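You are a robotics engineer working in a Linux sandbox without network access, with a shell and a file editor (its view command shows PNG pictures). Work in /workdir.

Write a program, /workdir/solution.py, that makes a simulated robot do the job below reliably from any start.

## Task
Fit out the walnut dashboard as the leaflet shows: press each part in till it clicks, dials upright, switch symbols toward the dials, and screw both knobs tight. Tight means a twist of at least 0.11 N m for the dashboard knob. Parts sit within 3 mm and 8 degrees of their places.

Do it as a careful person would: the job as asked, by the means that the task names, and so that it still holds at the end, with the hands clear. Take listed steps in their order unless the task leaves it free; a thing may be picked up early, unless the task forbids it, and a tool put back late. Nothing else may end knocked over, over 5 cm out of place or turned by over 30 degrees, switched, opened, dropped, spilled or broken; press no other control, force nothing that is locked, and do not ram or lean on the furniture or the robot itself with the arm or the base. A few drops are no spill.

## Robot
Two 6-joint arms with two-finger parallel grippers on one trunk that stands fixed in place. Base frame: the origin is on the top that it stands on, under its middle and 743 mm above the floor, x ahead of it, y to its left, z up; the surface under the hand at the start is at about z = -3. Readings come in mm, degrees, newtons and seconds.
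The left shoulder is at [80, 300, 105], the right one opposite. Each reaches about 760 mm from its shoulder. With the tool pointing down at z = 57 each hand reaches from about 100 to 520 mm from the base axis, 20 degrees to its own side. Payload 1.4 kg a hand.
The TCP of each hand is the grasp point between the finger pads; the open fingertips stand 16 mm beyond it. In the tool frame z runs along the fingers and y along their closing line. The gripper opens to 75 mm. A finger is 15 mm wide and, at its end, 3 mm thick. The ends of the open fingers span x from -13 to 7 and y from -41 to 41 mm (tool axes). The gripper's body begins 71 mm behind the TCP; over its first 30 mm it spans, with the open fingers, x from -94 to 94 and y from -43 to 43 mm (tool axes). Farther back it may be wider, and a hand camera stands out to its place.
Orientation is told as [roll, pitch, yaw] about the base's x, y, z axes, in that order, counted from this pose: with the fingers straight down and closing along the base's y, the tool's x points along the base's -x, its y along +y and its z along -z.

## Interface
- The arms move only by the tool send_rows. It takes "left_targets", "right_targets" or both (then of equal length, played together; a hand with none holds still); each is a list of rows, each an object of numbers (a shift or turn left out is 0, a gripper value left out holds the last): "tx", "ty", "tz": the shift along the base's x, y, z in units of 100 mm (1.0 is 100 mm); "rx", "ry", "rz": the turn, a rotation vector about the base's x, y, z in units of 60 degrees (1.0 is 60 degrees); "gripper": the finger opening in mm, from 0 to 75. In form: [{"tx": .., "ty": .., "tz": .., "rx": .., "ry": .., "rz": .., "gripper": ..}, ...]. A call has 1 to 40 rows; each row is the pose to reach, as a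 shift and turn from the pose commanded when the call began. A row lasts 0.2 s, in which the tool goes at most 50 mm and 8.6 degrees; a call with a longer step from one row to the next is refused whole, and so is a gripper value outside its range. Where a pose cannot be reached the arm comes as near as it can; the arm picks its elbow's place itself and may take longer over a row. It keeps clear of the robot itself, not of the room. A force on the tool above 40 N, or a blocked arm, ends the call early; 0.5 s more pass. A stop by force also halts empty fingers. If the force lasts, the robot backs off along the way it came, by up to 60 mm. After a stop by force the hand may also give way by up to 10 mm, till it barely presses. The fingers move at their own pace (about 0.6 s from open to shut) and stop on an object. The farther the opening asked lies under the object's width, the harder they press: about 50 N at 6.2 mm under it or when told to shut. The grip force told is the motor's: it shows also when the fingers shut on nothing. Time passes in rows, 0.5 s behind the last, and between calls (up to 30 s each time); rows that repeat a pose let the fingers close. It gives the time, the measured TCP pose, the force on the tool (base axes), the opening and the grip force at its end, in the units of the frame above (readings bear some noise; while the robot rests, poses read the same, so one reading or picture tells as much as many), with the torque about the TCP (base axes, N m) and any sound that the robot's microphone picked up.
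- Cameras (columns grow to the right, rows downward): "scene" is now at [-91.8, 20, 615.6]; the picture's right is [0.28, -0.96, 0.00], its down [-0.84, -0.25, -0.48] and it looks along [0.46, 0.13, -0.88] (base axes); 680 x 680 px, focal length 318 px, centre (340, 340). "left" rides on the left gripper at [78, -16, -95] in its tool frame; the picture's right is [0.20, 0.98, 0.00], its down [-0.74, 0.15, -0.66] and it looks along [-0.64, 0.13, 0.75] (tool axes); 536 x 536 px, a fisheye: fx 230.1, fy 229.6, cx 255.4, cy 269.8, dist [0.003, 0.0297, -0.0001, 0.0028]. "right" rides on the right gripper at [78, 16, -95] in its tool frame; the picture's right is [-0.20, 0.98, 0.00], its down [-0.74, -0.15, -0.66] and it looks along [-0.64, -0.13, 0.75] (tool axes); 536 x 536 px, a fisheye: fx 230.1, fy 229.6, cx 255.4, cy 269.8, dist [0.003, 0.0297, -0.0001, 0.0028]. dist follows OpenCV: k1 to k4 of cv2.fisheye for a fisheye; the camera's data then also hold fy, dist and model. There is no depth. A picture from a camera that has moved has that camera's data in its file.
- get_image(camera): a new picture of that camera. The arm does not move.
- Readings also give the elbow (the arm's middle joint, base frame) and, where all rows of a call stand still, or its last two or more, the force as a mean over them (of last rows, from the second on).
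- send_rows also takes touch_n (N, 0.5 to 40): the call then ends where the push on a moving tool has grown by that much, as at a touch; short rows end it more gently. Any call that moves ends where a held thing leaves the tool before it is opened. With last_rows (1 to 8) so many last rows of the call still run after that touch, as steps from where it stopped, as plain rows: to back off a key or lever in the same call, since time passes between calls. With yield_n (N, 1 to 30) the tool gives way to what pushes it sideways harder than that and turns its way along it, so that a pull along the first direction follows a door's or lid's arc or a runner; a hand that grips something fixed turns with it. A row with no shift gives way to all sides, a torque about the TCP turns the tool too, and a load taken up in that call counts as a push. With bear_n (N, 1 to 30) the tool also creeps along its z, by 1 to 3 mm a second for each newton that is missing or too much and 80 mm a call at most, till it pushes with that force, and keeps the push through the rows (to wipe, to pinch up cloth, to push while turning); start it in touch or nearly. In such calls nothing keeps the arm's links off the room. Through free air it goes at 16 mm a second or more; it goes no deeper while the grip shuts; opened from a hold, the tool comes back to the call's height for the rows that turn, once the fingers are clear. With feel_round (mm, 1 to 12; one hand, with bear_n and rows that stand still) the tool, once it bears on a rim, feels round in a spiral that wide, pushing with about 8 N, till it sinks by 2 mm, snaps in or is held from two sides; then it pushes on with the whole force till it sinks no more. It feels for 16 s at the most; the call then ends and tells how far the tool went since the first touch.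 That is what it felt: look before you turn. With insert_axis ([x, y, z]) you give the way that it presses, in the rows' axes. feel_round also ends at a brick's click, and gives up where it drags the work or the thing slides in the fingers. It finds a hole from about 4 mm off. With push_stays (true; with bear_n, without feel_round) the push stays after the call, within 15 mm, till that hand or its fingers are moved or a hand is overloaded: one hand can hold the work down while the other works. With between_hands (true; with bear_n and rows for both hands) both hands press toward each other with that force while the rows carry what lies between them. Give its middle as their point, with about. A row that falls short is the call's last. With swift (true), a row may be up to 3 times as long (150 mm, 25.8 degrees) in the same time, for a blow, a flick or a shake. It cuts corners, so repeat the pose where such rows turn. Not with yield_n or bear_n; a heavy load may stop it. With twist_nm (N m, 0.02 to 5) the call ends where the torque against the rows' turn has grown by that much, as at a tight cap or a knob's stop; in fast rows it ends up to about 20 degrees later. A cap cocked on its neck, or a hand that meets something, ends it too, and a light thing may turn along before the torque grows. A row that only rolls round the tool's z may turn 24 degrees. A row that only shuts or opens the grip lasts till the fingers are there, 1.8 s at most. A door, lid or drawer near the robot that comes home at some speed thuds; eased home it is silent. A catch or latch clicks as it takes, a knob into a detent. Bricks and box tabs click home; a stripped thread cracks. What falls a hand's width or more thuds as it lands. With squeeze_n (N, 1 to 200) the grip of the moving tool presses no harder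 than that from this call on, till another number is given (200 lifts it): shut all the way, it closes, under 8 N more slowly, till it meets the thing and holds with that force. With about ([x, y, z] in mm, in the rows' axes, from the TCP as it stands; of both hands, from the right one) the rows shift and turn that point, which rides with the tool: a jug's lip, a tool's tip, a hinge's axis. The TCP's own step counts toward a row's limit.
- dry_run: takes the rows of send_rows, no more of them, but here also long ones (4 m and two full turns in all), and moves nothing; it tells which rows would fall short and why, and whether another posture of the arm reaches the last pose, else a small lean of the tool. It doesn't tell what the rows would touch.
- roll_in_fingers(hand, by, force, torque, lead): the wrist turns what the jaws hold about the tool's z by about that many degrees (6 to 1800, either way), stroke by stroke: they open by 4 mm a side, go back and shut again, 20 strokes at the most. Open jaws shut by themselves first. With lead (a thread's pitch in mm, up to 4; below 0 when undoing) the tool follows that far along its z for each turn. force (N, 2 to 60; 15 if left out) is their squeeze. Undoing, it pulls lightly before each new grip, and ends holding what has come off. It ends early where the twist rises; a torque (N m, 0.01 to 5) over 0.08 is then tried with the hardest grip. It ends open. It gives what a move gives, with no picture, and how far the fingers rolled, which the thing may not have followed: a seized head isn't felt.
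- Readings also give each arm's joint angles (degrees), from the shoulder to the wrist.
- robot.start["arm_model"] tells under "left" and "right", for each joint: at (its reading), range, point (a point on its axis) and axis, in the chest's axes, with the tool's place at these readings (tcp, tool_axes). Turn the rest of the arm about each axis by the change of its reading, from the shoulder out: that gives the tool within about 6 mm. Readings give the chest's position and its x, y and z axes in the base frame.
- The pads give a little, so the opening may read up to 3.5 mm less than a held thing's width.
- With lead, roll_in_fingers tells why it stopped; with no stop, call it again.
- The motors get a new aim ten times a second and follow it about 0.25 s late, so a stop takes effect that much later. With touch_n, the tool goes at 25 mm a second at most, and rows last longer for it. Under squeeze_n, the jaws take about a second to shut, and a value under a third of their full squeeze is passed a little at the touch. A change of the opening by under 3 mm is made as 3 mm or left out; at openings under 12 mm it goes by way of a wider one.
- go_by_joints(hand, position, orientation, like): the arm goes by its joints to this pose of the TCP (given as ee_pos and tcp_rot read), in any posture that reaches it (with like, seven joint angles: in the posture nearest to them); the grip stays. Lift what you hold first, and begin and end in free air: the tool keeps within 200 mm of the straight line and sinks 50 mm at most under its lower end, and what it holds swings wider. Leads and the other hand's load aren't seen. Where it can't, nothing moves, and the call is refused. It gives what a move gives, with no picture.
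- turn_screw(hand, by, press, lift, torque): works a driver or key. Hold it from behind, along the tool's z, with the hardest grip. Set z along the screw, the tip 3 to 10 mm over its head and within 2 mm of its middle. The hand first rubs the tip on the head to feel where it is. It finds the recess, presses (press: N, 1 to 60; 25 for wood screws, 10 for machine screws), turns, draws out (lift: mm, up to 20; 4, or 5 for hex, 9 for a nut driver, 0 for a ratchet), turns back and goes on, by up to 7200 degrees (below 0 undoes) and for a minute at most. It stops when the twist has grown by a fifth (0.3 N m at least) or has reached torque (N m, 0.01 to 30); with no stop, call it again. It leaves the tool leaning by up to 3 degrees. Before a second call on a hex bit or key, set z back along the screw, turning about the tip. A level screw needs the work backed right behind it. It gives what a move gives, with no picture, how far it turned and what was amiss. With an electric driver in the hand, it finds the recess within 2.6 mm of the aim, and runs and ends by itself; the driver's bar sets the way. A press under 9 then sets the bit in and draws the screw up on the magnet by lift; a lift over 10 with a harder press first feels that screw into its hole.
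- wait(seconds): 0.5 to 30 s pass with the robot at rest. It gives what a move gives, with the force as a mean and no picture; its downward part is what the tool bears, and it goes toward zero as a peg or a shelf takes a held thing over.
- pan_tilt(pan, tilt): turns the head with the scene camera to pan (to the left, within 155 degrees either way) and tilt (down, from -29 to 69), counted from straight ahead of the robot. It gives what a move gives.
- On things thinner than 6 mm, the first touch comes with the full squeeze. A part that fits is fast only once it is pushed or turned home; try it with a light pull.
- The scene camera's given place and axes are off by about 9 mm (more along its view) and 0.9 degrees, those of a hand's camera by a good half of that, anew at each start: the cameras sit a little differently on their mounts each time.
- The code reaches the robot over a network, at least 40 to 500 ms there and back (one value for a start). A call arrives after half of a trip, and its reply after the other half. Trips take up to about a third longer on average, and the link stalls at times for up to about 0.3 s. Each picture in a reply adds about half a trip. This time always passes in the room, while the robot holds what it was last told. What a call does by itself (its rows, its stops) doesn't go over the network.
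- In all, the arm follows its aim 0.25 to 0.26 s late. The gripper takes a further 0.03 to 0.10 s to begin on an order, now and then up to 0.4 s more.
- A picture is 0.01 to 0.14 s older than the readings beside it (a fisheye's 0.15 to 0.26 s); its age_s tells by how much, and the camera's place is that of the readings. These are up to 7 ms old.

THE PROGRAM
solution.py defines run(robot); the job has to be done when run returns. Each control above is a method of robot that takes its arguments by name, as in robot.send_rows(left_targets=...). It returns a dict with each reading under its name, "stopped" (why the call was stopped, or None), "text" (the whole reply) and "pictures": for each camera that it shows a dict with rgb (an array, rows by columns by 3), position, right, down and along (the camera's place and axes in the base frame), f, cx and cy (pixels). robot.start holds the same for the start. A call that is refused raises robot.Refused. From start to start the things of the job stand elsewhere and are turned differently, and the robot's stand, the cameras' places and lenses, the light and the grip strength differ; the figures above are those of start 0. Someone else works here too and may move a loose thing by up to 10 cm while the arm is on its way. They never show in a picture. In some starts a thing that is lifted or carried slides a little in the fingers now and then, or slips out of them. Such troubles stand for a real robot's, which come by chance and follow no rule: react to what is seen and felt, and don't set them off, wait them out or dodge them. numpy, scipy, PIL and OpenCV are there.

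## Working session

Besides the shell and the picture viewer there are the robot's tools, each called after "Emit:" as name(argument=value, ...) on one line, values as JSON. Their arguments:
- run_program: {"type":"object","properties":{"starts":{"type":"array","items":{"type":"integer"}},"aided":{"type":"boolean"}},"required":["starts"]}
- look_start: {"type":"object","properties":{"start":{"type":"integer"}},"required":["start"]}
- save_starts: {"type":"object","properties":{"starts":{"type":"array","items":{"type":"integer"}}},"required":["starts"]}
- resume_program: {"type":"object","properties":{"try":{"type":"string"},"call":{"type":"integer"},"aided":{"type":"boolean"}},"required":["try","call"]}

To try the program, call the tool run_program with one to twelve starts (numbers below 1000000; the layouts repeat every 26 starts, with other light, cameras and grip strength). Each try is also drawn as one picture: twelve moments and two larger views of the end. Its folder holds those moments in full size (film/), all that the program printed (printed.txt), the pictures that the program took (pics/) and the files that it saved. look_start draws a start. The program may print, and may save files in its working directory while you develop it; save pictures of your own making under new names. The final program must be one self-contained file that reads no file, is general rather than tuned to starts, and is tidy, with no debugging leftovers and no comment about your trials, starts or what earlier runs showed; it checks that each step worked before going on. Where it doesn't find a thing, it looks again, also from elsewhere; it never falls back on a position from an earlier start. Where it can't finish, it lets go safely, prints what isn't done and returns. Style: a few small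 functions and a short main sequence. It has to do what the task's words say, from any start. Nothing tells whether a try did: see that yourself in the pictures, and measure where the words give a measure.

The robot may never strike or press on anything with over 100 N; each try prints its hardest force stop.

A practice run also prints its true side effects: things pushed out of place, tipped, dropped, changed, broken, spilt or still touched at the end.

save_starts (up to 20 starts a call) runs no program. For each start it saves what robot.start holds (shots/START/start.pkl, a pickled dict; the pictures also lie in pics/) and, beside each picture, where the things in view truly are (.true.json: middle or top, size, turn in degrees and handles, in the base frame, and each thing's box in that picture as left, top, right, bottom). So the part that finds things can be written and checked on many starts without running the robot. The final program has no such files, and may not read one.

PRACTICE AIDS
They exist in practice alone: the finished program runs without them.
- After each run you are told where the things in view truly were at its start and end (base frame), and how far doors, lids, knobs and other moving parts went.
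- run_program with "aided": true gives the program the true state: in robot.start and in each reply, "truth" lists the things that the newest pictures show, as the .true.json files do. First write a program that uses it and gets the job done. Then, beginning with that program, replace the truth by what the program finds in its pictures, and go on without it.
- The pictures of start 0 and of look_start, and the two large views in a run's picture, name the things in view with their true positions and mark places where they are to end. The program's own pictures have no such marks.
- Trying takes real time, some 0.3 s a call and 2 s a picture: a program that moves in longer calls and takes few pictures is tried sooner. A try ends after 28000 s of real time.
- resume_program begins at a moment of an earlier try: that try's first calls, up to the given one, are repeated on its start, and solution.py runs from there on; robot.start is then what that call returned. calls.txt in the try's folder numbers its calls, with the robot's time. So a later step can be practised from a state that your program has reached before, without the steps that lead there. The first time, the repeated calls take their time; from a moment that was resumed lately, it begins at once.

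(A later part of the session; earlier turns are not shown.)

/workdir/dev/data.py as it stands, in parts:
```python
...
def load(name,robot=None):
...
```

```bash
cd /workdir/dev; python - <<'E'
import pickle,numpy as np
O={};N={}
for i in (0,):
    O.update(pickle.load(open(f'/tmp/old{i}.pkl','rb')))
    N.update(pickle.load(open(f'/tmp/new{i}.pkl','rb')))
for n in sorted(N):
    for a,b in zip(O[n],N[n]):
        if a[1]!=b[1] or abs(a[2]-b[2])>0.7 or b[1]=='pinch' or b[2]>10: print(n,a,b)
E
cat final.py; python final.py; wc -l ../solution.py; grep -n "trace\|lean(" ../solution.py
```

```text
0 ('red lamp', 'plan', np.float64(10.565990738467791)) ('red lamp', 'plan', np.float64(10.565990738467791))
0 ('blue switch', 'plan', np.float64(9.028642780762205)) ('blue switch', 'plan', np.float64(10.061776655318955))
0 ('green switch', 'pinch', np.float64(3.1063955011127966)) ('green switch', 'pinch', np.float64(3.1063955011127966))
2 ('white switch', 'plan', np.float64(10.77214481394256)) ('white switch', 'plan', np.float64(10.77214481394256))
4 ('red switch', 'pinch', np.float64(3.0746664524950362)) ('red switch', 'pinch', np.float64(3.4129177433836775))
4 ('chrome lighter', 'pinch', np.float64(2.9531246515025003)) ('chrome lighter', 'pinch', np.float64(2.9323884242973666))
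8 ('blue lamp', 'pinch', np.float64(67.39341194230848)) ('blue lamp', 'pinch', np.float64(115.65144686280418))
8 ('blue switch', 'pinch', np.float64(4.924093917176233)) ('blue switch', 'pinch', np.float64(5.21230584504998))
8 ('yellow switch', 'plan', np.float64(10.217325511672584)) ('yellow switch', 'plan', np.float64(10.217325511672584))
10 ('red switch', 'pinch', np.float64(2.612958219134591)) ('red switch', 'pinch', np.float64(2.6149802585686355))
10 ('yellow switch', 'plan', np.float64(10.228117846378032)) ('yellow switch', 'plan', np.float64(10.24413768064569))
14 ('blue switch', 'plan', np.float64(10.14835489341186)) ('blue switch', 'plan', np.float64(10.17331369152837))
14 ('yellow switch', 'plan', np.float64(10.347359712317244)) ('yellow switch', 'plan', np.float64(10.448739801184926))
16 ('blue lamp', 'pinch', np.float64(1.8521125284557574)) ('blue lamp', 'pinch', np.float64(1.8521125284557574))
16 ('yellow switch', 'pinch', np.float64(4.6924540494564315)) ('yellow switch', 'pinch', np.float64(4.585088741656193))
21 ('blue switch', 'pinch', np.float64(4.2575009335765985)) ('blue switch', 'pinch', np.float64(4.423171308044633))
23 ('blue switch', 'plan', np.float64(10.195126281266381)) ('blue switch', 'plan', np.float64(10.201996976691538))
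23 ('chrome lighter', 'pinch', np.float64(3.244804113854729)) ('chrome lighter', 'pinch', np.float64(3.2501174974321394))
# final.py : the clean solution.py
import glob, re, ast, builtins
s = ''.join(open(f).read() for f in sorted(glob.glob('/workdir/dev/src/*.py')))
s = re.sub(r'^ *trace\(.*\n', '', s, flags=re.M)
for a in ('miss = arm.approach(', 'height = arm.lower('):
    s = s.replace(a, a.split(' = ')[1])
s = s.replace('    values = optimize.least_squares(misfit, np.zeros(6), loss="soft_l1").x\n    misfit(values)\n',
              '    misfit(optimize.least_squares(misfit, np.zeros(6), loss="soft_l1").x)\n')
s = s.rstrip() + '\n'
tree = ast.parse(s)
loads = {n.id for n in ast.walk(tree) if isinstance(n, ast.Name) and isinstance(n.ctx, ast.Load)}
attrs = {n.attr for n in ast.walk(tree) if isinstance(n, ast.Attribute) and isinstance(n.ctx, ast.Load)}
stores = {n.id for n in ast.walk(tree) if isinstance(n, ast.Name) and isinstance(n.ctx, ast.Store)}
defs = {n.name for n in ast.walk(tree) if isinstance(n, (ast.FunctionDef, ast.ClassDef))}
args = {n.arg for n in ast.walk(tree) if isinstance(n, ast.arg)} | {n.name for n in ast.walk(tree) if isinstance(n, ast.ExceptHandler)}
imps = {(a.asname or a.name) for n in ast.walk(tree) if isinstance(n, (ast.Import, ast.ImportFrom)) for a in n.names}
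print('undefined', loads - stores - defs - args - imps - set(dir(builtins)))
print('unused globals/defs', (stores | defs | imps) - loads - attrs - {'run', '__init__', '_'})
print('unused attrs', {n.attr for n in ast.walk(tree) if isinstance(n, ast.Attribute) and isinstance(n.ctx, ast.Store)} - attrs)
for f in ast.walk(tree):
    if isinstance(f, ast.FunctionDef):
        N = [n for n in ast.walk(f) if isinstance(n, ast.Name)]
        u = ({n.id for n in N if isinstance(n.ctx, ast.Store)} | {a.arg for a in f.args.args}) - {n.id for n in N if isinstance(n.ctx, ast.Load)} - {'_', 'self'}
        if u: print('unused in', f.name, u)
for i, l in enumerate(s.splitlines()):
    if len(l) > 120: print(i + 1, len(l), l)
open('/workdir/solution.py', 'w').write(s); print(len(s.splitlines()), 'lines')
undefined set()
unused globals/defs set()
unused attrs set()
unused in overlooks {'seen'}
1748 lines
1748 ../solution.py
```

Emit:
run_program(starts=[2012,2013,2014,2015,2016,2017,2018,2019,2020,2021,2022,2023])

```text
start 2012: the program ran to its end; ended at 3507 s after 1776 calls; force stops 0; side effects: none; picture: runs/035_start2012/film.png
truly, at the start (base frame, mm): oil dial gauge middle [202.0, 90.0, 15.0], turned 52.0 degrees; water dial gauge middle [515.0, 124.0, 15.0], turned -123.0 degrees; fuel dial gauge middle [482.0, 2.0, 15.0], turned -67.0 degrees; amps dial gauge middle [448.0, 219.0, 15.0], turned 138.0 degrees; air vent middle [346.0, 157.0, 15.0], turned -173.0 degrees; air vent middle [223.0, 295.0, 15.0], turned 127.0 degrees; lights switch middle [195.0, -663.0, 5.0], turned -137.0 degrees; wipers switch middle [497.0, -118.0, 5.0], turned 102.0 degrees; hazard switch middle [185.0, -291.0, 5.0], turned 114.0 degrees; fan switch middle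 [298.0, -630.0, 5.0], turned -113.0 degrees; fog switch middle [486.0, -679.0, 5.0], turned 173.0 degrees; green warning lamp middle [390.0, -616.0, 2.0], turned 131.0 degrees; red warning lamp middle [340.0, -519.0, 2.0], turned -146.0 degrees; blue warning lamp middle [592.0, -515.0, 2.0], turned -165.0 degrees; cigar lighter middle [254.0, -521.0, 6.0], turned -171.0 degrees; dashboard knob middle [159.0, -391.0, 6.0], turned -126.0 degrees
truly, at the end (base frame, mm): oil dial gauge middle [388.0, -76.0, 53.0], turned -83.0 degrees; water dial gauge middle [396.0, -152.0, 53.0], turned -83.0 degrees; fuel dial gauge middle [403.0, -227.0, 53.0], turned -83.0 degrees; amps dial gauge middle [410.0, -303.0, 53.0], turned -83.0 degrees; air vent middle [381.0, 0.0, 53.0], turned 178.0 degrees; air vent middle [418.0, -379.0, 53.0], turned -1.0 degrees; lights switch middle [284.0, -100.0, 60.0], turned -84.0 degrees; wipers switch middle [289.0, -150.0, 60.0], turned -84.0 degrees; hazard switch middle [294.0, -200.0, 60.0], turned -84.0 degrees; fan switch middle [299.0, -250.0, 60.0], turned -84.0 degrees; fog switch middle [304.0, -299.0, 60.0], turned -84.0 degrees; green warning lamp middle [336.0, -146.0, 63.0], turned -111.0 degrees; red warning lamp middle [341.0, -195.0, 63.0], turned 171.0 degrees; blue warning lamp middle [346.0, -245.0, 63.0], turned 106.0 degrees; cigar lighter middle [320.0, -388.0, 60.0], turned 95.0 degrees; dashboard knob middle [283.0, 0.0, 82.0], turned -143.0 degrees
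red dial: it is not where it was seen
yellow switch: it slipped out of the fingers
yellow switch: it is not where it was seen
The dashboard is fitted out.

start 2013: the program ran to its end; ended at 3726 s after 1754 calls; force stops 0; side effects: none; picture: runs/035_start2013/film.png
truly, at the start (base frame, mm): oil dial gauge middle [121.0, -60.0, 14.0], turned -118.0 degrees; water dial gauge middle [472.0, 95.0, 14.0], turned -176.0 degrees; fuel dial gauge middle [147.0, 100.0, 14.0], turned -157.0 degrees; amps dial gauge middle [452.0, -61.0, 14.0], turned -10.0 degrees; air vent middle [554.0, 216.0, 14.0], turned 24.0 degrees; air vent middle [446.0, 212.0, 14.0], turned -4.0 degrees; lights switch middle [313.0, -644.0, 4.0], turned 100.0 degrees; hazard switch middle [380.0, -614.0, 4.0], turned 75.0 degrees; fan switch middle [237.0, -526.0, 4.0], turned -82.0 degrees; fog switch middle [198.0, -703.0, 4.0], turned 51.0 degrees; green warning lamp middle [496.0, -452.0, 2.0], turned 69.0 degrees; red warning lamp middle [377.0, -508.0, 2.0], turned 50.0 degrees; blue warning lamp middle [490.0, -552.0, 2.0], turned -8.0 degrees; cigar lighter middle [327.0, -562.0, 5.0], turned 90.0 degrees; dashboard knob middle [544.0, -675.0, 5.0], turned -3.0 degrees; dashboard knob middle [143.0, -259.0, 5.0], turned -51.0 degrees
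truly, at the end (base frame, mm): oil dial gauge middle [363.0, -92.0, 52.0], turned -89.0 degrees; water dial gauge middle [364.0, -168.0, 52.0], turned -88.0 degrees; fuel dial gauge middle [365.0, -244.0, 52.0], turned -89.0 degrees; amps dial gauge middle [366.0, -320.0, 52.0], turned -89.0 degrees; air vent middle [368.0, -396.0, 52.0], turned -97.0 degrees; air vent middle [361.0, -16.0, 52.0], turned -34.0 degrees; lights switch middle [257.0, -108.0, 60.0], turned -89.0 degrees; wipers switch middle [258.0, -158.0, 60.0], turned -89.0 degrees; hazard switch middle [258.0, -208.0, 60.0], turned -89.0 degrees; fan switch middle [259.0, -258.0, 60.0], turned -89.0 degrees; fog switch middle [260.0, -308.0, 60.0], turned -89.0 degrees; green warning lamp middle [305.0, -157.0, 62.0], turned -159.0 degrees; red warning lamp middle [305.0, -207.0, 62.0], turned 164.0 degrees; blue warning lamp middle [306.0, -257.0, 62.0], turned -146.0 degrees; cigar lighter middle [270.0, -398.0, 59.0], turned 114.0 degrees; dashboard knob middle [264.0, -60.0, 81.0], turned 137.0 degrees
The dashboard is fitted out.

start 2014: the program ran to its end; ended at 3011 s after 1682 calls; force stops 0; side effects: none; picture: runs/035_start2014/film.png
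truly, at the start (base frame, mm): oil dial gauge middle [178.0, -83.0, 12.0], turned -108.0 degrees; water dial gauge middle [538.0, 287.0, 12.0], turned -9.0 degrees; fuel dial gauge middle [434.0, 282.0, 12.0], turned 116.0 degrees; amps dial gauge middle [115.0, 101.0, 12.0], turned -151.0 degrees; air vent middle [243.0, 309.0, 12.0], turned 83.0 degrees; air vent middle [522.0, 184.0, 12.0], turned -114.0 degrees; lights switch middle [286.0, -385.0, 2.0], turned 121.0 degrees; wipers switch middle [350.0, -523.0, 2.0], turned -132.0 degrees; hazard switch middle [202.0, -280.0, 2.0], turned 158.0 degrees; fan switch middle [192.0, -176.0, 2.0], turned -61.0 degrees; fog switch middle [383.0, -651.0, 2.0], turned 81.0 degrees; green warning lamp middle [359.0, -418.0, 0.0], turned 71.0 degrees; red warning lamp middle [579.0, -388.0, 0.0], turned 138.0 degrees; blue warning lamp middle [526.0, -299.0, 0.0], turned -100.0 degrees; cigar lighter middle [656.0, -432.0, 3.0], turned 51.0 degrees; dashboard knob middle [419.0, -523.0, 3.0], turned 139.0 degrees
truly, at the end (base frame, mm): oil dial gauge middle [385.0, 11.0, 51.0], turned -85.0 degrees; water dial gauge middle [392.0, -65.0, 51.0], turned -83.0 degrees; fuel dial gauge middle [400.0, -140.0, 51.0], turned -85.0 degrees; amps dial gauge middle [407.0, -216.0, 51.0], turned -84.0 degrees; air vent middle [378.0, 87.0, 51.0], turned 42.0 degrees; air vent middle [415.0, -292.0, 51.0], turned -144.0 degrees; lights switch middle [281.0, -13.0, 58.0], turned -84.0 degrees; wipers switch middle [286.0, -63.0, 58.0], turned -84.0 degrees; hazard switch middle [291.0, -113.0, 58.0], turned -84.0 degrees; fan switch middle [295.0, -163.0, 58.0], turned -84.0 degrees; fog switch middle [300.0, -212.0, 58.0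], turned -84.0 degrees; green warning lamp middle [333.0, -58.0, 60.0], turned 4.0 degrees; red warning lamp middle [337.0, -108.0, 60.0], turned 174.0 degrees; blue warning lamp middle [342.0, -158.0, 60.0], turned -149.0 degrees; cigar lighter middle [317.0, -301.0, 58.0], turned 90.0 degrees; dashboard knob middle [279.0, 87.0, 80.0], turned -140.0 degrees
The dashboard is fitted out.

start 2015: the program ran to its end; ended at 3199 s after 1658 calls; force stops 0; side effects: none; picture: runs/035_start2015/film.png
truly, at the start (base frame, mm): oil dial gauge middle [371.0, 148.0, 14.0], turned -164.0 degrees; water dial gauge middle [219.0, 247.0, 14.0], turned -9.0 degrees; fuel dial gauge middle [489.0, -40.0, 14.0], turned -163.0 degrees; amps dial gauge middle [149.0, 21.0, 14.0], turned -118.0 degrees; air vent middle [239.0, 116.0, 14.0], turned -98.0 degrees; air vent middle [541.0, 211.0, 14.0], turned 11.0 degrees; lights switch middle [276.0, -647.0, 4.0], turned 166.0 degrees; wipers switch middle [520.0, -373.0, 4.0], turned -180.0 degrees; hazard switch middle [304.0, -521.0, 4.0], turned -118.0 degrees; fan switch middle [461.0, -632.0, 4.0], turned -2.0 degrees; fog switch middle [98.0, -537.0, 4.0], turned 96.0 degrees; green warning lamp middle [410.0, -715.0, 2.0], turned 166.0 degrees; blue warning lamp middle [574.0, -432.0, 2.0], turned -78.0 degrees; cigar lighter middle [253.0, -378.0, 5.0], turned 74.0 degrees; dashboard knob middle [393.0, -560.0, 5.0], turned -88.0 degrees; dashboard knob middle [561.0, -633.0, 5.0], turned -117.0 degrees
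truly, at the end (base frame, mm): oil dial gauge middle [389.0, -64.0, 53.0], turned -83.0 degrees; water dial gauge middle [397.0, -139.0, 53.0], turned -83.0 degrees; fuel dial gauge middle [406.0, -215.0, 53.0], turned -83.0 degrees; amps dial gauge middle [414.0, -290.0, 53.0], turned -83.0 degrees; air vent middle [423.0, -366.0, 53.0], turned 178.0 degrees; air vent middle [380.0, 12.0, 53.0], turned -13.0 degrees; lights switch middle [285.0, -89.0, 60.0], turned -84.0 degrees; wipers switch middle [291.0, -139.0, 60.0], turned -84.0 degrees; hazard switch middle [296.0, -189.0, 60.0], turned -84.0 degrees; fan switch middle [302.0, -239.0, 60.0], turned -84.0 degrees; fog switch middle [307.0, -288.0, 60.0], turned -84.0 degrees; green warning lamp middle [337.0, -134.0, 62.0], turned -111.0 degrees; red warning lamp middle [343.0, -184.0, 62.0], turned 152.0 degrees; blue warning lamp middle [349.0, -233.0, 62.0], turned -140.0 degrees; cigar lighter middle [326.0, -377.0, 60.0], turned -135.0 degrees; dashboard knob middle [282.0, 11.0, 82.0], turned 9.0 degrees
The dashboard is fitted out.

start 2016: the program ran to its end; ended at 3577 s after 1801 calls; force stops 0; side effects: none; picture: runs/035_start2016/film.png
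truly, at the start (base frame, mm): oil dial gauge middle [293.0, 457.0, 20.0], turned 28.0 degrees; water dial gauge middle [165.0, 243.0, 20.0], turned 174.0 degrees; fuel dial gauge middle [504.0, 545.0, 20.0], turned -111.0 degrees; amps dial gauge middle [400.0, 562.0, 20.0], turned -120.0 degrees; air vent middle [129.0, 403.0, 20.0], turned -164.0 degrees; air vent middle [475.0, 244.0, 20.0], turned -128.0 degrees; lights switch middle [94.0, 19.0, 10.0], turned -103.0 degrees; wipers switch middle [630.0, -195.0, 10.0], turned -114.0 degrees; hazard switch middle [148.0, -25.0, 10.0], turned 175.0 degrees; fan switch middle [299.0, -362.0, 10.0], turned -129.0 degrees; fog switch middle [441.0, -15.0, 10.0], turned -13.0 degrees; green warning lamp middle [372.0, -327.0, 7.0], turned -12.0 degrees; red warning lamp middle [508.0, -223.0, 7.0], turned 167.0 degrees; blue warning lamp middle [162.0, -77.0, 7.0], turned 24.0 degrees; cigar lighter middle [177.0, -202.0, 11.0], turned -86.0 degrees; dashboard knob middle [201.0, -356.0, 11.0], turned 21.0 degrees
truly, at the end (base frame, mm): oil dial gauge middle [382.0, 260.0, 58.0], turned -92.0 degrees; water dial gauge middle [378.0, 184.0, 58.0], turned -92.0 degrees; fuel dial gauge middle [374.0, 108.0, 58.0], turned -93.0 degrees; amps dial gauge middle [371.0, 32.0, 58.0], turned -92.0 degrees; air vent middle [385.0, 336.0, 58.0], turned -62.0 degrees; air vent middle [367.0, -44.0, 58.0], turned -176.0 degrees; lights switch middle [275.0, 251.0, 65.0], turned -93.0 degrees; wipers switch middle [273.0, 201.0, 65.0], turned -93.0 degrees; hazard switch middle [270.0, 151.0, 65.0], turned -93.0 degrees; fan switch middle [268.0, 101.0, 65.0], turned -93.0 degrees; fog switch middle [266.0, 51.0, 65.0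], turned -93.0 degrees; green warning lamp middle [320.0, 199.0, 68.0], turned -98.0 degrees; red warning lamp middle [317.0, 149.0, 68.0], turned -127.0 degrees; blue warning lamp middle [315.0, 99.0, 68.0], turned -171.0 degrees; cigar lighter middle [269.0, -39.0, 65.0], turned 104.0 degrees; dashboard knob middle [288.0, 351.0, 87.0], turned -135.0 degrees
red switch: it is not where it was seen
The dashboard is fitted out.

start 2017: the program ran to its end; ended at 3217 s after 1634 calls; force stops 0; side effects: none; picture: runs/035_start2017/film.png
truly, at the start (base frame, mm): oil dial gauge middle [317.0, 612.0, 16.0], turned 99.0 degrees; water dial gauge middle [382.0, 523.0, 16.0], turned 112.0 degrees; fuel dial gauge middle [139.0, 605.0, 16.0], turned 160.0 degrees; amps dial gauge middle [153.0, 213.0, 16.0], turned -152.0 degrees; air vent middle [409.0, 616.0, 16.0], turned 175.0 degrees; air vent middle [258.0, 725.0, 16.0], turned -128.0 degrees; lights switch middle [564.0, -52.0, 6.0], turned -64.0 degrees; wipers switch middle [476.0, 227.0, 6.0], turned 173.0 degrees; hazard switch middle [280.0, -96.0, 6.0], turned -101.0 degrees; fan switch middle [120.0, 96.0, 6.0], turned 145.0 degrees; fog switch middle [478.0, 22.0, 6.0], turned -128.0 degrees; green warning lamp middle [372.0, -176.0, 4.0], turned 158.0 degrees; red warning lamp middle [175.0, -240.0, 4.0], turned 106.0 degrees; blue warning lamp middle [443.0, -21.0, 3.0], turned -60.0 degrees; cigar lighter middle [275.0, -177.0, 7.0], turned 46.0 degrees; dashboard knob middle [391.0, -74.0, 7.0], turned -22.0 degrees
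truly, at the end (base frame, mm): oil dial gauge middle [387.0, 352.0, 54.0], turned -90.0 degrees; water dial gauge middle [387.0, 276.0, 54.0], turned -89.0 degrees; fuel dial gauge middle [387.0, 200.0, 54.0], turned -90.0 degrees; amps dial gauge middle [387.0, 124.0, 54.0], turned -90.0 degrees; air vent middle [387.0, 428.0, 54.0], turned 160.0 degrees; air vent middle [386.0, 48.0, 54.0], turned 141.0 degrees; lights switch middle [281.0, 338.0, 61.0], turned -90.0 degrees; wipers switch middle [281.0, 288.0, 61.0], turned -90.0 degrees; hazard switch middle [281.0, 238.0, 61.0], turned -90.0 degrees; fan switch middle [281.0, 188.0, 61.0], turned -90.0 degrees; fog switch middle [281.0, 138.0, 61.0], turned -90.0 degrees; green warning lamp middle [328.0, 288.0, 64.0], turned -25.0 degrees; red warning lamp middle [328.0, 238.0, 64.0], turned -98.0 degrees; blue warning lamp middle [328.0, 188.0, 64.0], turned 145.0 degrees; cigar lighter middle [288.0, 48.0, 61.0], turned 135.0 degrees; dashboard knob middle [289.0, 438.0, 83.0], turned 38.0 degrees
The dashboard is fitted out.

start 2018: the program ran to its end; ended at 3571 s after 1812 calls; force stops 3, the hardest at 43 N; side effects: none; picture: runs/035_start2018/film.png
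truly, at the start (base frame, mm): oil dial gauge middle [315.0, 155.0, 13.0], turned -169.0 degrees; water dial gauge middle [363.0, 266.0, 13.0], turned -92.0 degrees; fuel dial gauge middle [170.0, 303.0, 13.0], turned -133.0 degrees; amps dial gauge middle [110.0, -47.0, 13.0], turned 146.0 degrees; air vent middle [581.0, 195.0, 13.0], turned 72.0 degrees; air vent middle [435.0, -144.0, 13.0], turned -6.0 degrees; lights switch middle [367.0, -465.0, 3.0], turned 175.0 degrees; wipers switch middle [460.0, -250.0, 3.0], turned 89.0 degrees; hazard switch middle [320.0, -597.0, 3.0], turned 122.0 degrees; fan switch middle [386.0, -562.0, 3.0], turned -101.0 degrees; fog switch middle [137.0, -263.0, 3.0], turned 2.0 degrees; green warning lamp middle [551.0, -626.0, 1.0], turned 122.0 degrees; red warning lamp middle [117.0, -497.0, 1.0], turned -155.0 degrees; blue warning lamp middle [146.0, -417.0, 1.0], turned -33.0 degrees; cigar lighter middle [230.0, -488.0, 4.0], turned -2.0 degrees; dashboard knob middle [224.0, -608.0, 4.0], turned 157.0 degrees
truly, at the end (base frame, mm): oil dial gauge middle [354.0, -64.0, 51.0], turned -88.0 degrees; water dial gauge middle [356.0, -140.0, 51.0], turned -87.0 degrees; fuel dial gauge middle [358.0, -216.0, 51.0], turned -87.0 degrees; amps dial gauge middle [361.0, -292.0, 51.0], turned -88.0 degrees; air vent middle [351.0, 11.0, 51.0], turned 44.0 degrees; air vent middle [363.0, -368.0, 51.0], turned -34.0 degrees; lights switch middle [248.0, -82.0, 58.0], turned -88.0 degrees; wipers switch middle [250.0, -132.0, 58.0], turned -88.0 degrees; hazard switch middle [251.0, -182.0, 58.0], turned -89.0 degrees; fan switch middle [253.0, -232.0, 58.0], turned -88.0 degrees; fog switch middle [254.0, -282.0,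 58.0], turned -89.0 degrees; green warning lamp middle [297.0, -130.0, 61.0], turned -71.0 degrees; red warning lamp middle [298.0, -180.0, 61.0], turned -165.0 degrees; blue warning lamp middle [300.0, -230.0, 61.0], turned 142.0 degrees; cigar lighter middle [265.0, -371.0, 58.0], turned -164.0 degrees; dashboard knob middle [253.0, 19.0, 80.0], turned -81.0 degrees
green lamp: it has moved
green lamp: it is not where it was seen
yellow switch: the fingers missed it
yellow switch: it did not click
yellow switch: it did not click
yellow switch: it did not click
The dashboard is fitted out.

start 2019: the program ran to its end; ended at 149 s after 92 calls; force stops 0; side effects: none; picture: runs/035_start2019/film.png
truly, at the start (base frame, mm): oil dial gauge middle [365.0, 459.0, 762.0], turned 0.0 degrees; water dial gauge middle [121.0, 471.0, 762.0], turned -168.0 degrees; fuel dial gauge middle [515.0, 473.0, 762.0], turned 112.0 degrees; amps dial gauge middle [301.0, 652.0, 762.0], turned 28.0 degrees; air vent middle [637.0, 375.0, 762.0], turned 72.0 degrees; air vent middle [524.0, 210.0, 762.0], turned -140.0 degrees; lights switch middle [327.0, -161.0, 752.0], turned 67.0 degrees; wipers switch middle [560.0, -258.0, 752.0], turned 55.0 degrees; hazard switch middle [237.0, 42.0, 752.0], turned 52.0 degrees; fan switch middle [253.0, -316.0, 752.0], turned 177.0 degrees; fog switch middle [392.0, -327.0, 752.0], turned 67.0 degrees; green warning lamp middle [130.0, -74.0, 750.0], turned 128.0 degrees; red warning lamp middle [184.0, -116.0, 750.0], turned -85.0 degrees; cigar lighter middle [177.0, -316.0, 753.0], turned 16.0 degrees; dashboard knob middle [240.0, -187.0, 753.0], turned -126.0 degrees; dashboard knob middle [536.0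, -172.0, 753.0], turned -33.0 degrees
truly, at the end (base frame, mm): oil dial gauge middle [365.0, 459.0, 762.0], turned 0.0 degrees; water dial gauge middle [121.0, 471.0, 762.0], turned -168.0 degrees; fuel dial gauge middle [515.0, 473.0, 762.0], turned 112.0 degrees; amps dial gauge middle [301.0, 652.0, 762.0], turned 28.0 degrees; air vent middle [637.0, 375.0, 762.0], turned 72.0 degrees; air vent middle [524.0, 210.0, 762.0], turned -140.0 degrees; lights switch middle [327.0, -161.0, 752.0], turned 67.0 degrees; wipers switch middle [560.0, -258.0, 752.0], turned 55.0 degrees; hazard switch middle [237.0, 42.0, 752.0], turned 52.0 degrees; fan switch middle [253.0, -316.0, 752.0], turned 177.0 degrees; fog switch middle [392.0, -327.0, 752.0], turned 67.0 degrees; green warning lamp middle [130.0, -74.0, 750.0], turned 128.0 degrees; red warning lamp middle [184.0, -116.0, 750.0], turned -85.0 degrees; cigar lighter middle [177.0, -316.0, 753.0], turned 16.0 degrees; dashboard knob middle [240.0, -187.0, 753.0], turned -126.0 degrees; dashboard knob middle [536.0, -172.0, 753.0], turned -33.0 degrees
Stopped: the dashboard was not found
Not done: yellow dial, blue dial, green dial, red dial, black vent, black vent, green lamp, red lamp, blue lamp, white switch, blue switch, red switch, green switch, yellow switch, chrome lighter, black knob, black knob

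start 2020: the program ran to its end; ended at 3107 s after 1561 calls; force stops 0; side effects: none; picture: runs/035_start2020/film.png
truly, at the start (base frame, mm): oil dial gauge middle [482.0, -148.0, 16.0], turned 170.0 degrees; water dial gauge middle [441.0, 101.0, 16.0], turned -69.0 degrees; fuel dial gauge middle [511.0, 271.0, 16.0], turned -141.0 degrees; amps dial gauge middle [103.0, 13.0, 16.0], turned 3.0 degrees; air vent middle [346.0, 76.0, 16.0], turned -59.0 degrees; air vent middle [479.0, 7.0, 16.0], turned 85.0 degrees; lights switch middle [374.0, -697.0, 5.0], turned -1.0 degrees; wipers switch middle [337.0, -590.0, 5.0], turned 113.0 degrees; hazard switch middle [245.0, -529.0, 5.0], turned -82.0 degrees; fan switch middle [158.0, -664.0, 5.0], turned -44.0 degrees; fog switch middle [300.0, -690.0, 5.0], turned -75.0 degrees; red warning lamp middle [130.0, -449.0, 3.0], turned -173.0 degrees; blue warning lamp middle [163.0, -521.0, 3.0], turned 54.0 degrees; cigar lighter middle [534.0, -621.0, 6.0], turned 17.0 degrees; dashboard knob middle [484.0, -230.0, 7.0], turned 76.0 degrees; dashboard knob middle [476.0, -449.0, 7.0], turned 177.0 degrees
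truly, at the end (base frame, mm): oil dial gauge middle [383.0, -121.0, 54.0], turned -90.0 degrees; water dial gauge middle [382.0, -197.0, 54.0], turned -90.0 degrees; fuel dial gauge middle [381.0, -273.0, 54.0], turned -90.0 degrees; amps dial gauge middle [380.0, -349.0, 54.0], turned -91.0 degrees; air vent middle [384.0, -45.0, 54.0], turned -60.0 degrees; air vent middle [379.0, -425.0, 54.0], turned 39.0 degrees; lights switch middle [277.0, -134.0, 61.0], turned -91.0 degrees; wipers switch middle [276.0, -184.0, 61.0], turned -91.0 degrees; hazard switch middle [276.0, -234.0, 61.0], turned -91.0 degrees; fan switch middle [275.0, -284.0, 61.0], turned -91.0 degrees; fog switch middle [274.0, -334.0, 61.0], turned -91.0 degrees; green warning lamp middle [323.0, -184.0, 63.0], turned 86.0 degrees; red warning lamp middle [323.0, -234.0, 63.0], turned -175.0 degrees; blue warning lamp middle [322.0, -284.0, 63.0], turned -180.0 degrees; cigar lighter middle [281.0, -424.0, 61.0], turned 74.0 degrees; dashboard knob middle [285.0, -86.0, 83.0], turned 120.0 degrees
green dial: it is not where it was seen
yellow switch: the arm was stopped on its way
yellow switch: it slipped out of the fingers
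yellow switch: it is not where it was seen
The dashboard is fitted out.

start 2021: the program ran to its end; ended at 3093 s after 1518 calls; force stops 0; side effects: none; picture: runs/035_start2021/film.png
truly, at the start (base frame, mm): oil dial gauge middle [157.0, 216.0, 12.0], turned -2.0 degrees; water dial gauge middle [506.0, 338.0, 12.0], turned -137.0 degrees; fuel dial gauge middle [250.0, 353.0, 12.0], turned 70.0 degrees; amps dial gauge middle [184.0, 137.0, 12.0], turned -6.0 degrees; air vent middle [472.0, 105.0, 12.0], turned -11.0 degrees; air vent middle [571.0, 484.0, 12.0], turned -20.0 degrees; lights switch middle [457.0, -114.0, 2.0], turned 89.0 degrees; wipers switch middle [140.0, -96.0, 2.0], turned -10.0 degrees; hazard switch middle [167.0, -494.0, 2.0], turned 92.0 degrees; fan switch middle [149.0, 47.0, 2.0], turned 129.0 degrees; fog switch middle [524.0, -372.0, 2.0], turned -89.0 degrees; green warning lamp middle [434.0, -468.0, 0.0], turned 165.0 degrees; red warning lamp middle [276.0, -294.0, 0.0], turned -146.0 degrees; blue warning lamp middle [218.0, -375.0, 0.0], turned -49.0 degrees; cigar lighter middle [356.0, -274.0, 3.0], turned 26.0 degrees; dashboard knob middle [624.0, -250.0, 3.0], turned 88.0 degrees
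truly, at the end (base frame, mm): oil dial gauge middle [386.0, 146.0, 51.0], turned -94.0 degrees; water dial gauge middle [380.0, 71.0, 51.0], turned -94.0 degrees; fuel dial gauge middle [375.0, -5.0, 51.0], turned -94.0 degrees; amps dial gauge middle [369.0, -81.0, 51.0], turned -94.0 degrees; air vent middle [364.0, -157.0, 51.0], turned 30.0 degrees; air vent middle [391.0, 222.0, 51.0], turned -54.0 degrees; lights switch middle [279.0, 140.0, 58.0], turned -94.0 degrees; wipers switch middle [275.0, 90.0, 58.0], turned -94.0 degrees; hazard switch middle [272.0, 40.0, 58.0], turned -94.0 degrees; fan switch middle [268.0, -9.0, 58.0], turned -94.0 degrees; fog switch middle [264.0, -59.0, 58.0], turned -94.0 degrees; green warning lamp middle [322.0, 87.0, 60.0], turned -105.0 degrees; red warning lamp middle [319.0, 37.0, 60.0], turned -150.0 degrees; blue warning lamp middle [315.0, -13.0, 60.0], turned 179.0 degrees; cigar lighter middle [266.0, -150.0, 58.0], turned -56.0 degrees; dashboard knob middle [294.0, 239.0, 80.0], turned -170.0 degrees
The dashboard is fitted out.

start 2022: the program ran to its end; ended at 3439 s after 1566 calls; force stops 0; side effects: none; picture: runs/035_start2022/film.png
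truly, at the start (base frame, mm): oil dial gauge middle [185.0, 367.0, 20.0], turned 177.0 degrees; water dial gauge middle [201.0, 601.0, 20.0], turned 14.0 degrees; fuel dial gauge middle [469.0, 481.0, 20.0], turned -30.0 degrees; amps dial gauge middle [420.0, 633.0, 20.0], turned -89.0 degrees; air vent middle [250.0, 504.0, 20.0], turned 88.0 degrees; air vent middle [646.0, 430.0, 20.0], turned -55.0 degrees; lights switch middle [476.0, -380.0, 9.0], turned -130.0 degrees; wipers switch middle [206.0, -172.0, 9.0], turned -130.0 degrees; hazard switch middle [539.0, -208.0, 9.0], turned 107.0 degrees; fan switch middle [362.0, -195.0, 9.0], turned -173.0 degrees; fog switch middle [528.0, -278.0, 9.0], turned -2.0 degrees; green warning lamp middle [239.0, -263.0, 7.0], turned -156.0 degrees; red warning lamp middle [296.0, -167.0, 7.0], turned 134.0 degrees; blue warning lamp middle [322.0, -247.0, 7.0], turned 103.0 degrees; cigar lighter middle [77.0, -129.0, 10.0], turned -12.0 degrees; dashboard knob middle [316.0, -339.0, 11.0], turned -102.0 degrees
truly, at the end (base frame, mm): oil dial gauge middle [405.0, 254.0, 58.0], turned -96.0 degrees; water dial gauge middle [396.0, 178.0, 58.0], turned -96.0 degrees; fuel dial gauge middle [388.0, 103.0, 58.0], turned -95.0 degrees; amps dial gauge middle [380.0, 27.0, 58.0], turned -96.0 degrees; air vent middle [413.0, 330.0, 58.0], turned 52.0 degrees; air vent middle [372.0, -48.0, 58.0], turned -121.0 degrees; lights switch middle [298.0, 252.0, 65.0], turned -96.0 degrees; wipers switch middle [292.0, 202.0, 65.0], turned -96.0 degrees; hazard switch middle [287.0, 152.0, 65.0], turned -96.0 degrees; fan switch middle [281.0, 102.0, 65.0], turned -96.0 degrees; fog switch middle [276.0, 53.0, 65.0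], turned -96.0 degrees; green warning lamp middle [339.0, 197.0, 68.0], turned -143.0 degrees; red warning lamp middle [334.0, 147.0, 68.0], turned 141.0 degrees; blue warning lamp middle [328.0, 97.0, 68.0], turned -89.0 degrees; cigar lighter middle [274.0, -38.0, 65.0], turned -82.0 degrees; dashboard knob middle [316.0, 350.0, 87.0], turned 56.0 degrees
The dashboard is fitted out.

start 2023: the program ran to its end; ended at 3307 s after 1629 calls; force stops 0; side effects: none; picture: runs/035_start2023/film.png
truly, at the start (base frame, mm): oil dial gauge middle [106.0, 44.0, 14.0], turned 95.0 degrees; water dial gauge middle [570.0, 183.0, 14.0], turned 10.0 degrees; fuel dial gauge middle [413.0, 272.0, 14.0], turned 35.0 degrees; amps dial gauge middle [153.0, 249.0, 14.0], turned -81.0 degrees; air vent middle [362.0, 142.0, 14.0], turned 126.0 degrees; air vent middle [429.0, -175.0, 14.0], turned 161.0 degrees; lights switch middle [220.0, -622.0, 4.0], turned 57.0 degrees; wipers switch middle [179.0, -198.0, 4.0], turned -129.0 degrees; hazard switch middle [361.0, -651.0, 4.0], turned -145.0 degrees; fan switch middle [442.0, -711.0, 4.0], turned -113.0 degrees; fog switch middle [363.0, -499.0, 4.0], turned -153.0 degrees; green warning lamp middle [550.0, -494.0, 2.0], turned -101.0 degrees; red warning lamp middle [442.0, -316.0, 2.0], turned -69.0 degrees; blue warning lamp middle [278.0, -585.0, 2.0], turned -71.0 degrees; cigar lighter middle [188.0, -506.0, 5.0], turned 109.0 degrees; dashboard knob middle [162.0, -631.0, 5.0], turned 18.0 degrees
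truly, at the end (base frame, mm): oil dial gauge middle [350.0, -78.0, 53.0], turned -87.0 degrees; water dial gauge middle [354.0, -154.0, 53.0], turned -86.0 degrees; fuel dial gauge middle [357.0, -230.0, 53.0], turned -89.0 degrees; amps dial gauge middle [361.0, -306.0, 53.0], turned -87.0 degrees; air vent middle [346.0, -2.0, 53.0], turned 113.0 degrees; air vent middle [365.0, -382.0, 53.0], turned 148.0 degrees; lights switch middle [245.0, -97.0, 60.0], turned -87.0 degrees; wipers switch middle [247.0, -147.0, 60.0], turned -87.0 degrees; hazard switch middle [250.0, -197.0, 60.0], turned -87.0 degrees; fan switch middle [252.0, -247.0, 60.0], turned -87.0 degrees; fog switch middle [255.0, -297.0, 60.0], turned -87.0 degrees; green warning lamp middle [294.0, -145.0, 62.0], turned 171.0 degrees; red warning lamp middle [297.0, -195.0, 62.0], turned -164.0 degrees; blue warning lamp middle [299.0, -245.0, 62.0], turned -121.0 degrees; cigar lighter middle [267.0, -387.0, 60.0], turned 55.0 degrees; dashboard knob middle [248.0, 3.0, 82.0], turned 104.0 degrees
chrome lighter: it slipped out of the fingers
The dashboard is fitted out.
```

```bash
cd /workdir; ls runs/035_start2012 runs/035_start2012/film; cat runs/035_start2012/printed.txt; tail -5 runs/035_start2012/calls.txt; ls runs/035_start2012/pics | tail -4; df -h . | tail -1
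```

```text
runs/035_start2012:
calls.txt
film
film.png
pics
printed.txt
solution.py

runs/035_start2012/film:
00_0s.png
01_57s.png
02_175s.png
03_322s.png
04_498s.png
05_952s.png
06_1174s.png
07_1608s.png
08_1979s.png
09_2434s.png
10_3324s.png
11_3507s.png
red dial: it is not where it was seen
yellow switch: it slipped out of the fingers
yellow switch: it is not where it was seen
The dashboard is fitted out.
1772 3497.3 s send_rows
1773 3498.8 s send_rows
1774 3500.5 s send_rows
1775 3501.4 s go_by_joints
1776 3507.1 s send_rows
997_right.json
997_right.png
998_left.json
998_left.png
/dev/vda        252G   30G   52G  37% /
```

View /workdir/runs/035_start2019/film.png

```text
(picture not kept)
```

```bash
cd /workdir; python - <<'E'
from PIL import Image
import glob
S=[2012,2013,2014,2015,2016,2017,2018,2020,2021,2022,2023]
f=sorted(glob.glob('runs/035_start2012/film/*.png'))[-1]; print(Image.open(f).size, Image.open('runs/035_start2012/film.png').size)
W=Image.new('RGB',(4*400,3*400))
for i,s in enumerate(S):
    m=Image.open(sorted(glob.glob(f'runs/035_start{s}/film/*.png'))[-1]); w,h=m.size
    W.paste(m.resize((400,400)),(i%4*400,i//4*400))
W.save('v/ends035.png')
E
```

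```text
(640, 400) (1280, 1000)
```

View /workdir/v/ends035.png

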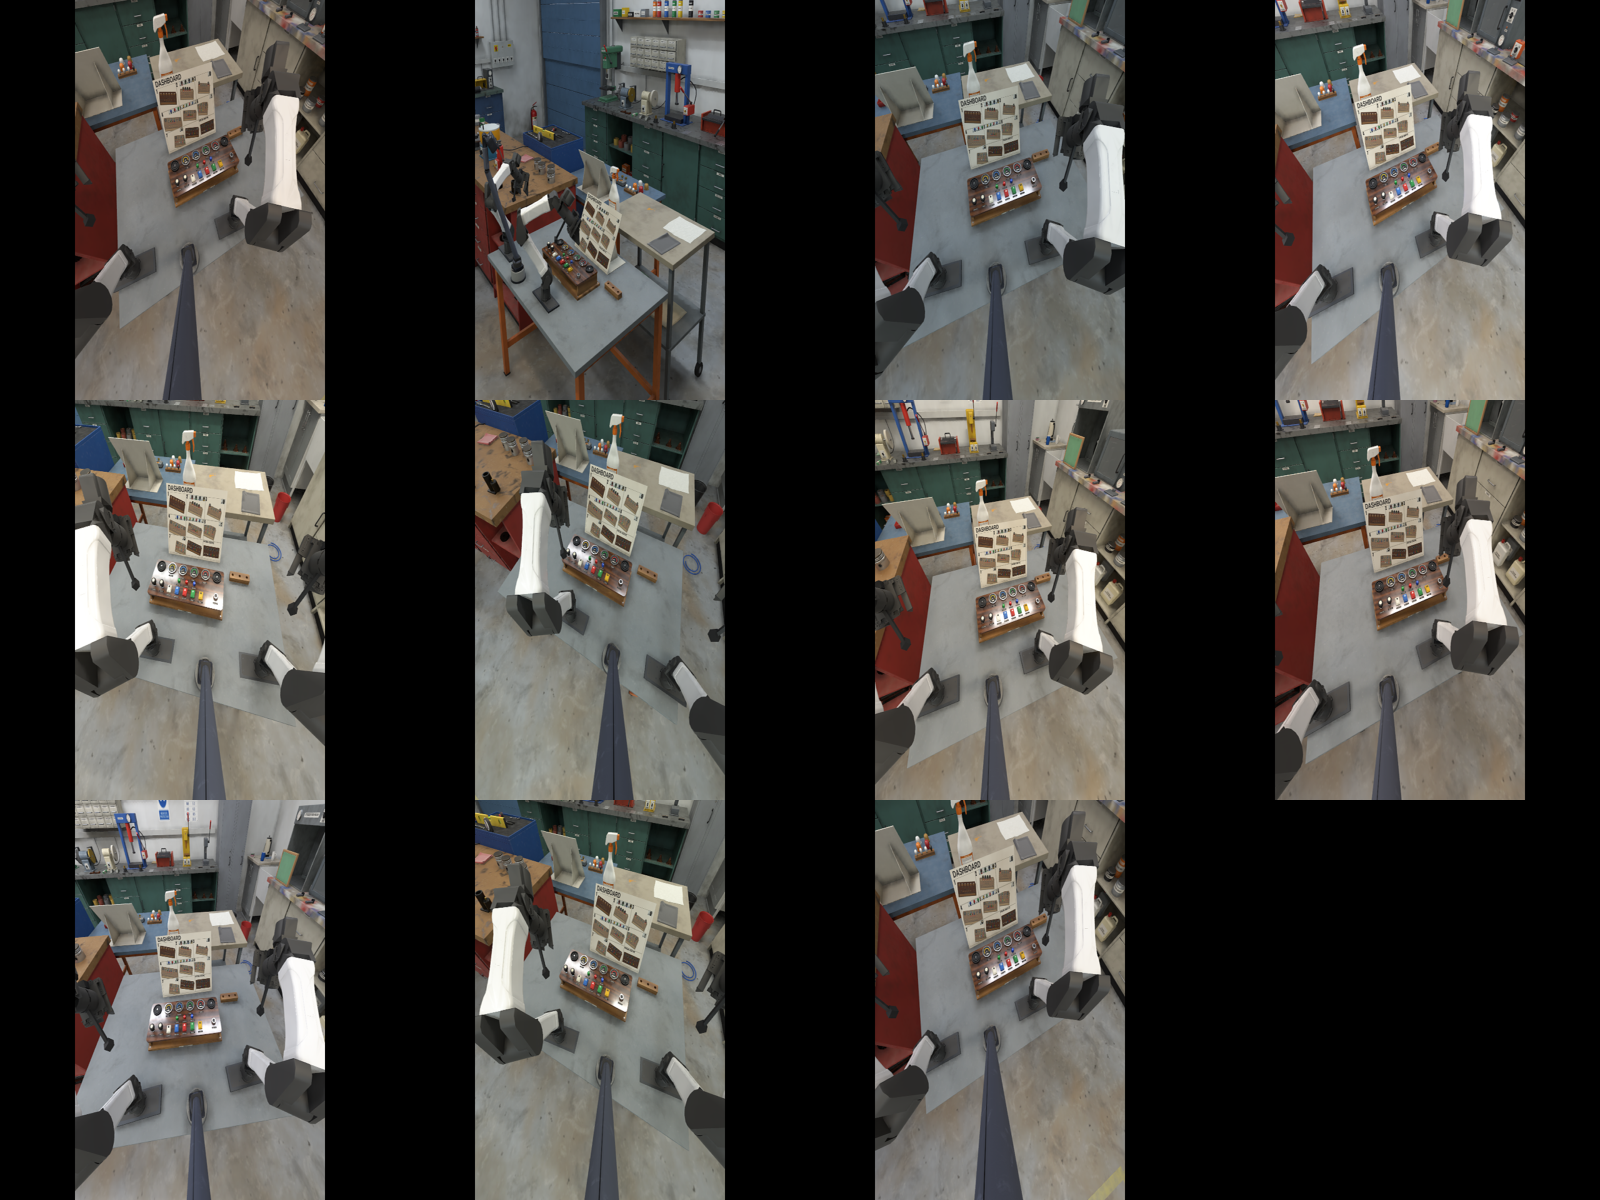

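```bash
cd /workdir; python - <<'E'
from PIL import Image, ImageDraw
import glob
S={2012:(203,172),2013:(170,265),2014:(203,190),2015:(200,185),2016:(187,187),2017:(197,168),2018:(210,208),2020:(208,195),2021:(185,220),2022:(197,185),2023:(205,160)}
W=Image.new('RGB',(3*600,4*380))
for i,(s,(x,y)) in enumerate(S.items()):
    m=Image.open(sorted(glob.glob(f'runs/035_start{s}/film/*.png'))[-1]); x=x*1.6
    c=m.crop((int(x-75),y-47,int(x+75),y+48)).resize((600,380),Image.LANCZOS); ImageDraw.Draw(c).text((4,4),str(s),fill='yellow')
    W.paste(c,(i%3*600,i//3*380))
W.save('v/ends035z.png')
E
grep -c . runs/035_start2018/calls.txt; grep -v "send_rows$\|get_image$\|go_by_joints$" runs/035_start2018/calls.txt | head
```

```text
1812
```

View /workdir/v/ends035z.png

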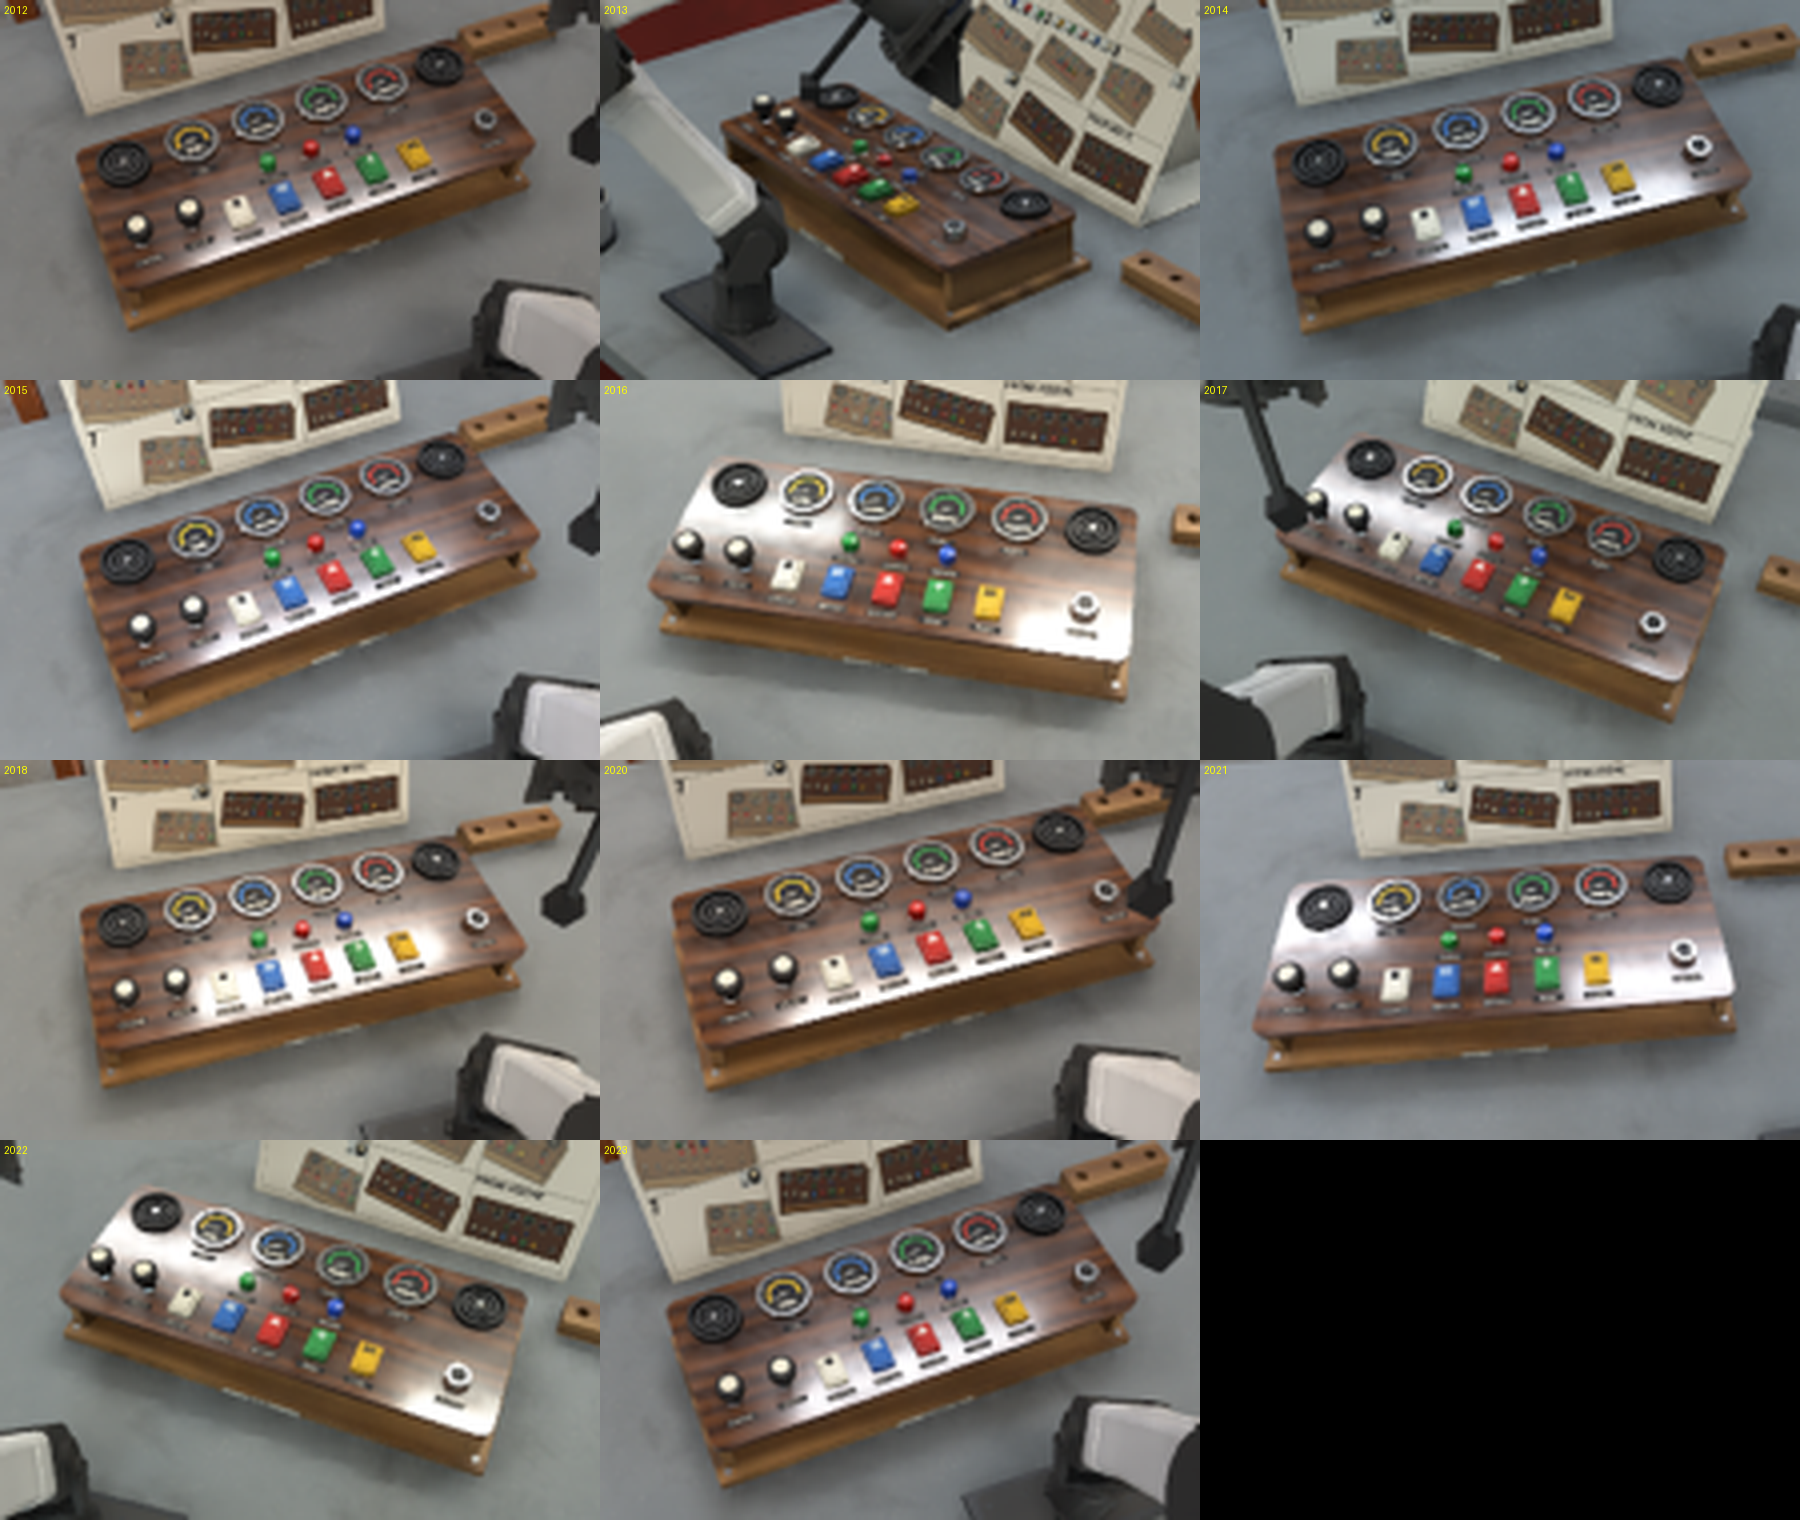

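```bash
cd /workdir; python - <<'E'
import re
L=[l.split() for l in open('runs/035_start2018/calls.txt')]
# long runs without pictures
last=0
for l in L:
    if l[3]=='get_image':
        if int(l[0])-last>18: print(last,l[0],l[1])
        last=int(l[0])
E
cat runs/035_start2018/pics/997_*.json 2>/dev/null | head -c 600; ls runs/035_start2018/pics | wc -l
```

```text
382 407 753.6
440 461 831.9
507 530 1024.4
665 685 1286.3
1062 1082 1951.7
1206 1226 2257.2
1235 1255 2345.6
1323 1372 2527.9
1427 1446 2640.2
1534 1673 3173.9
656
```

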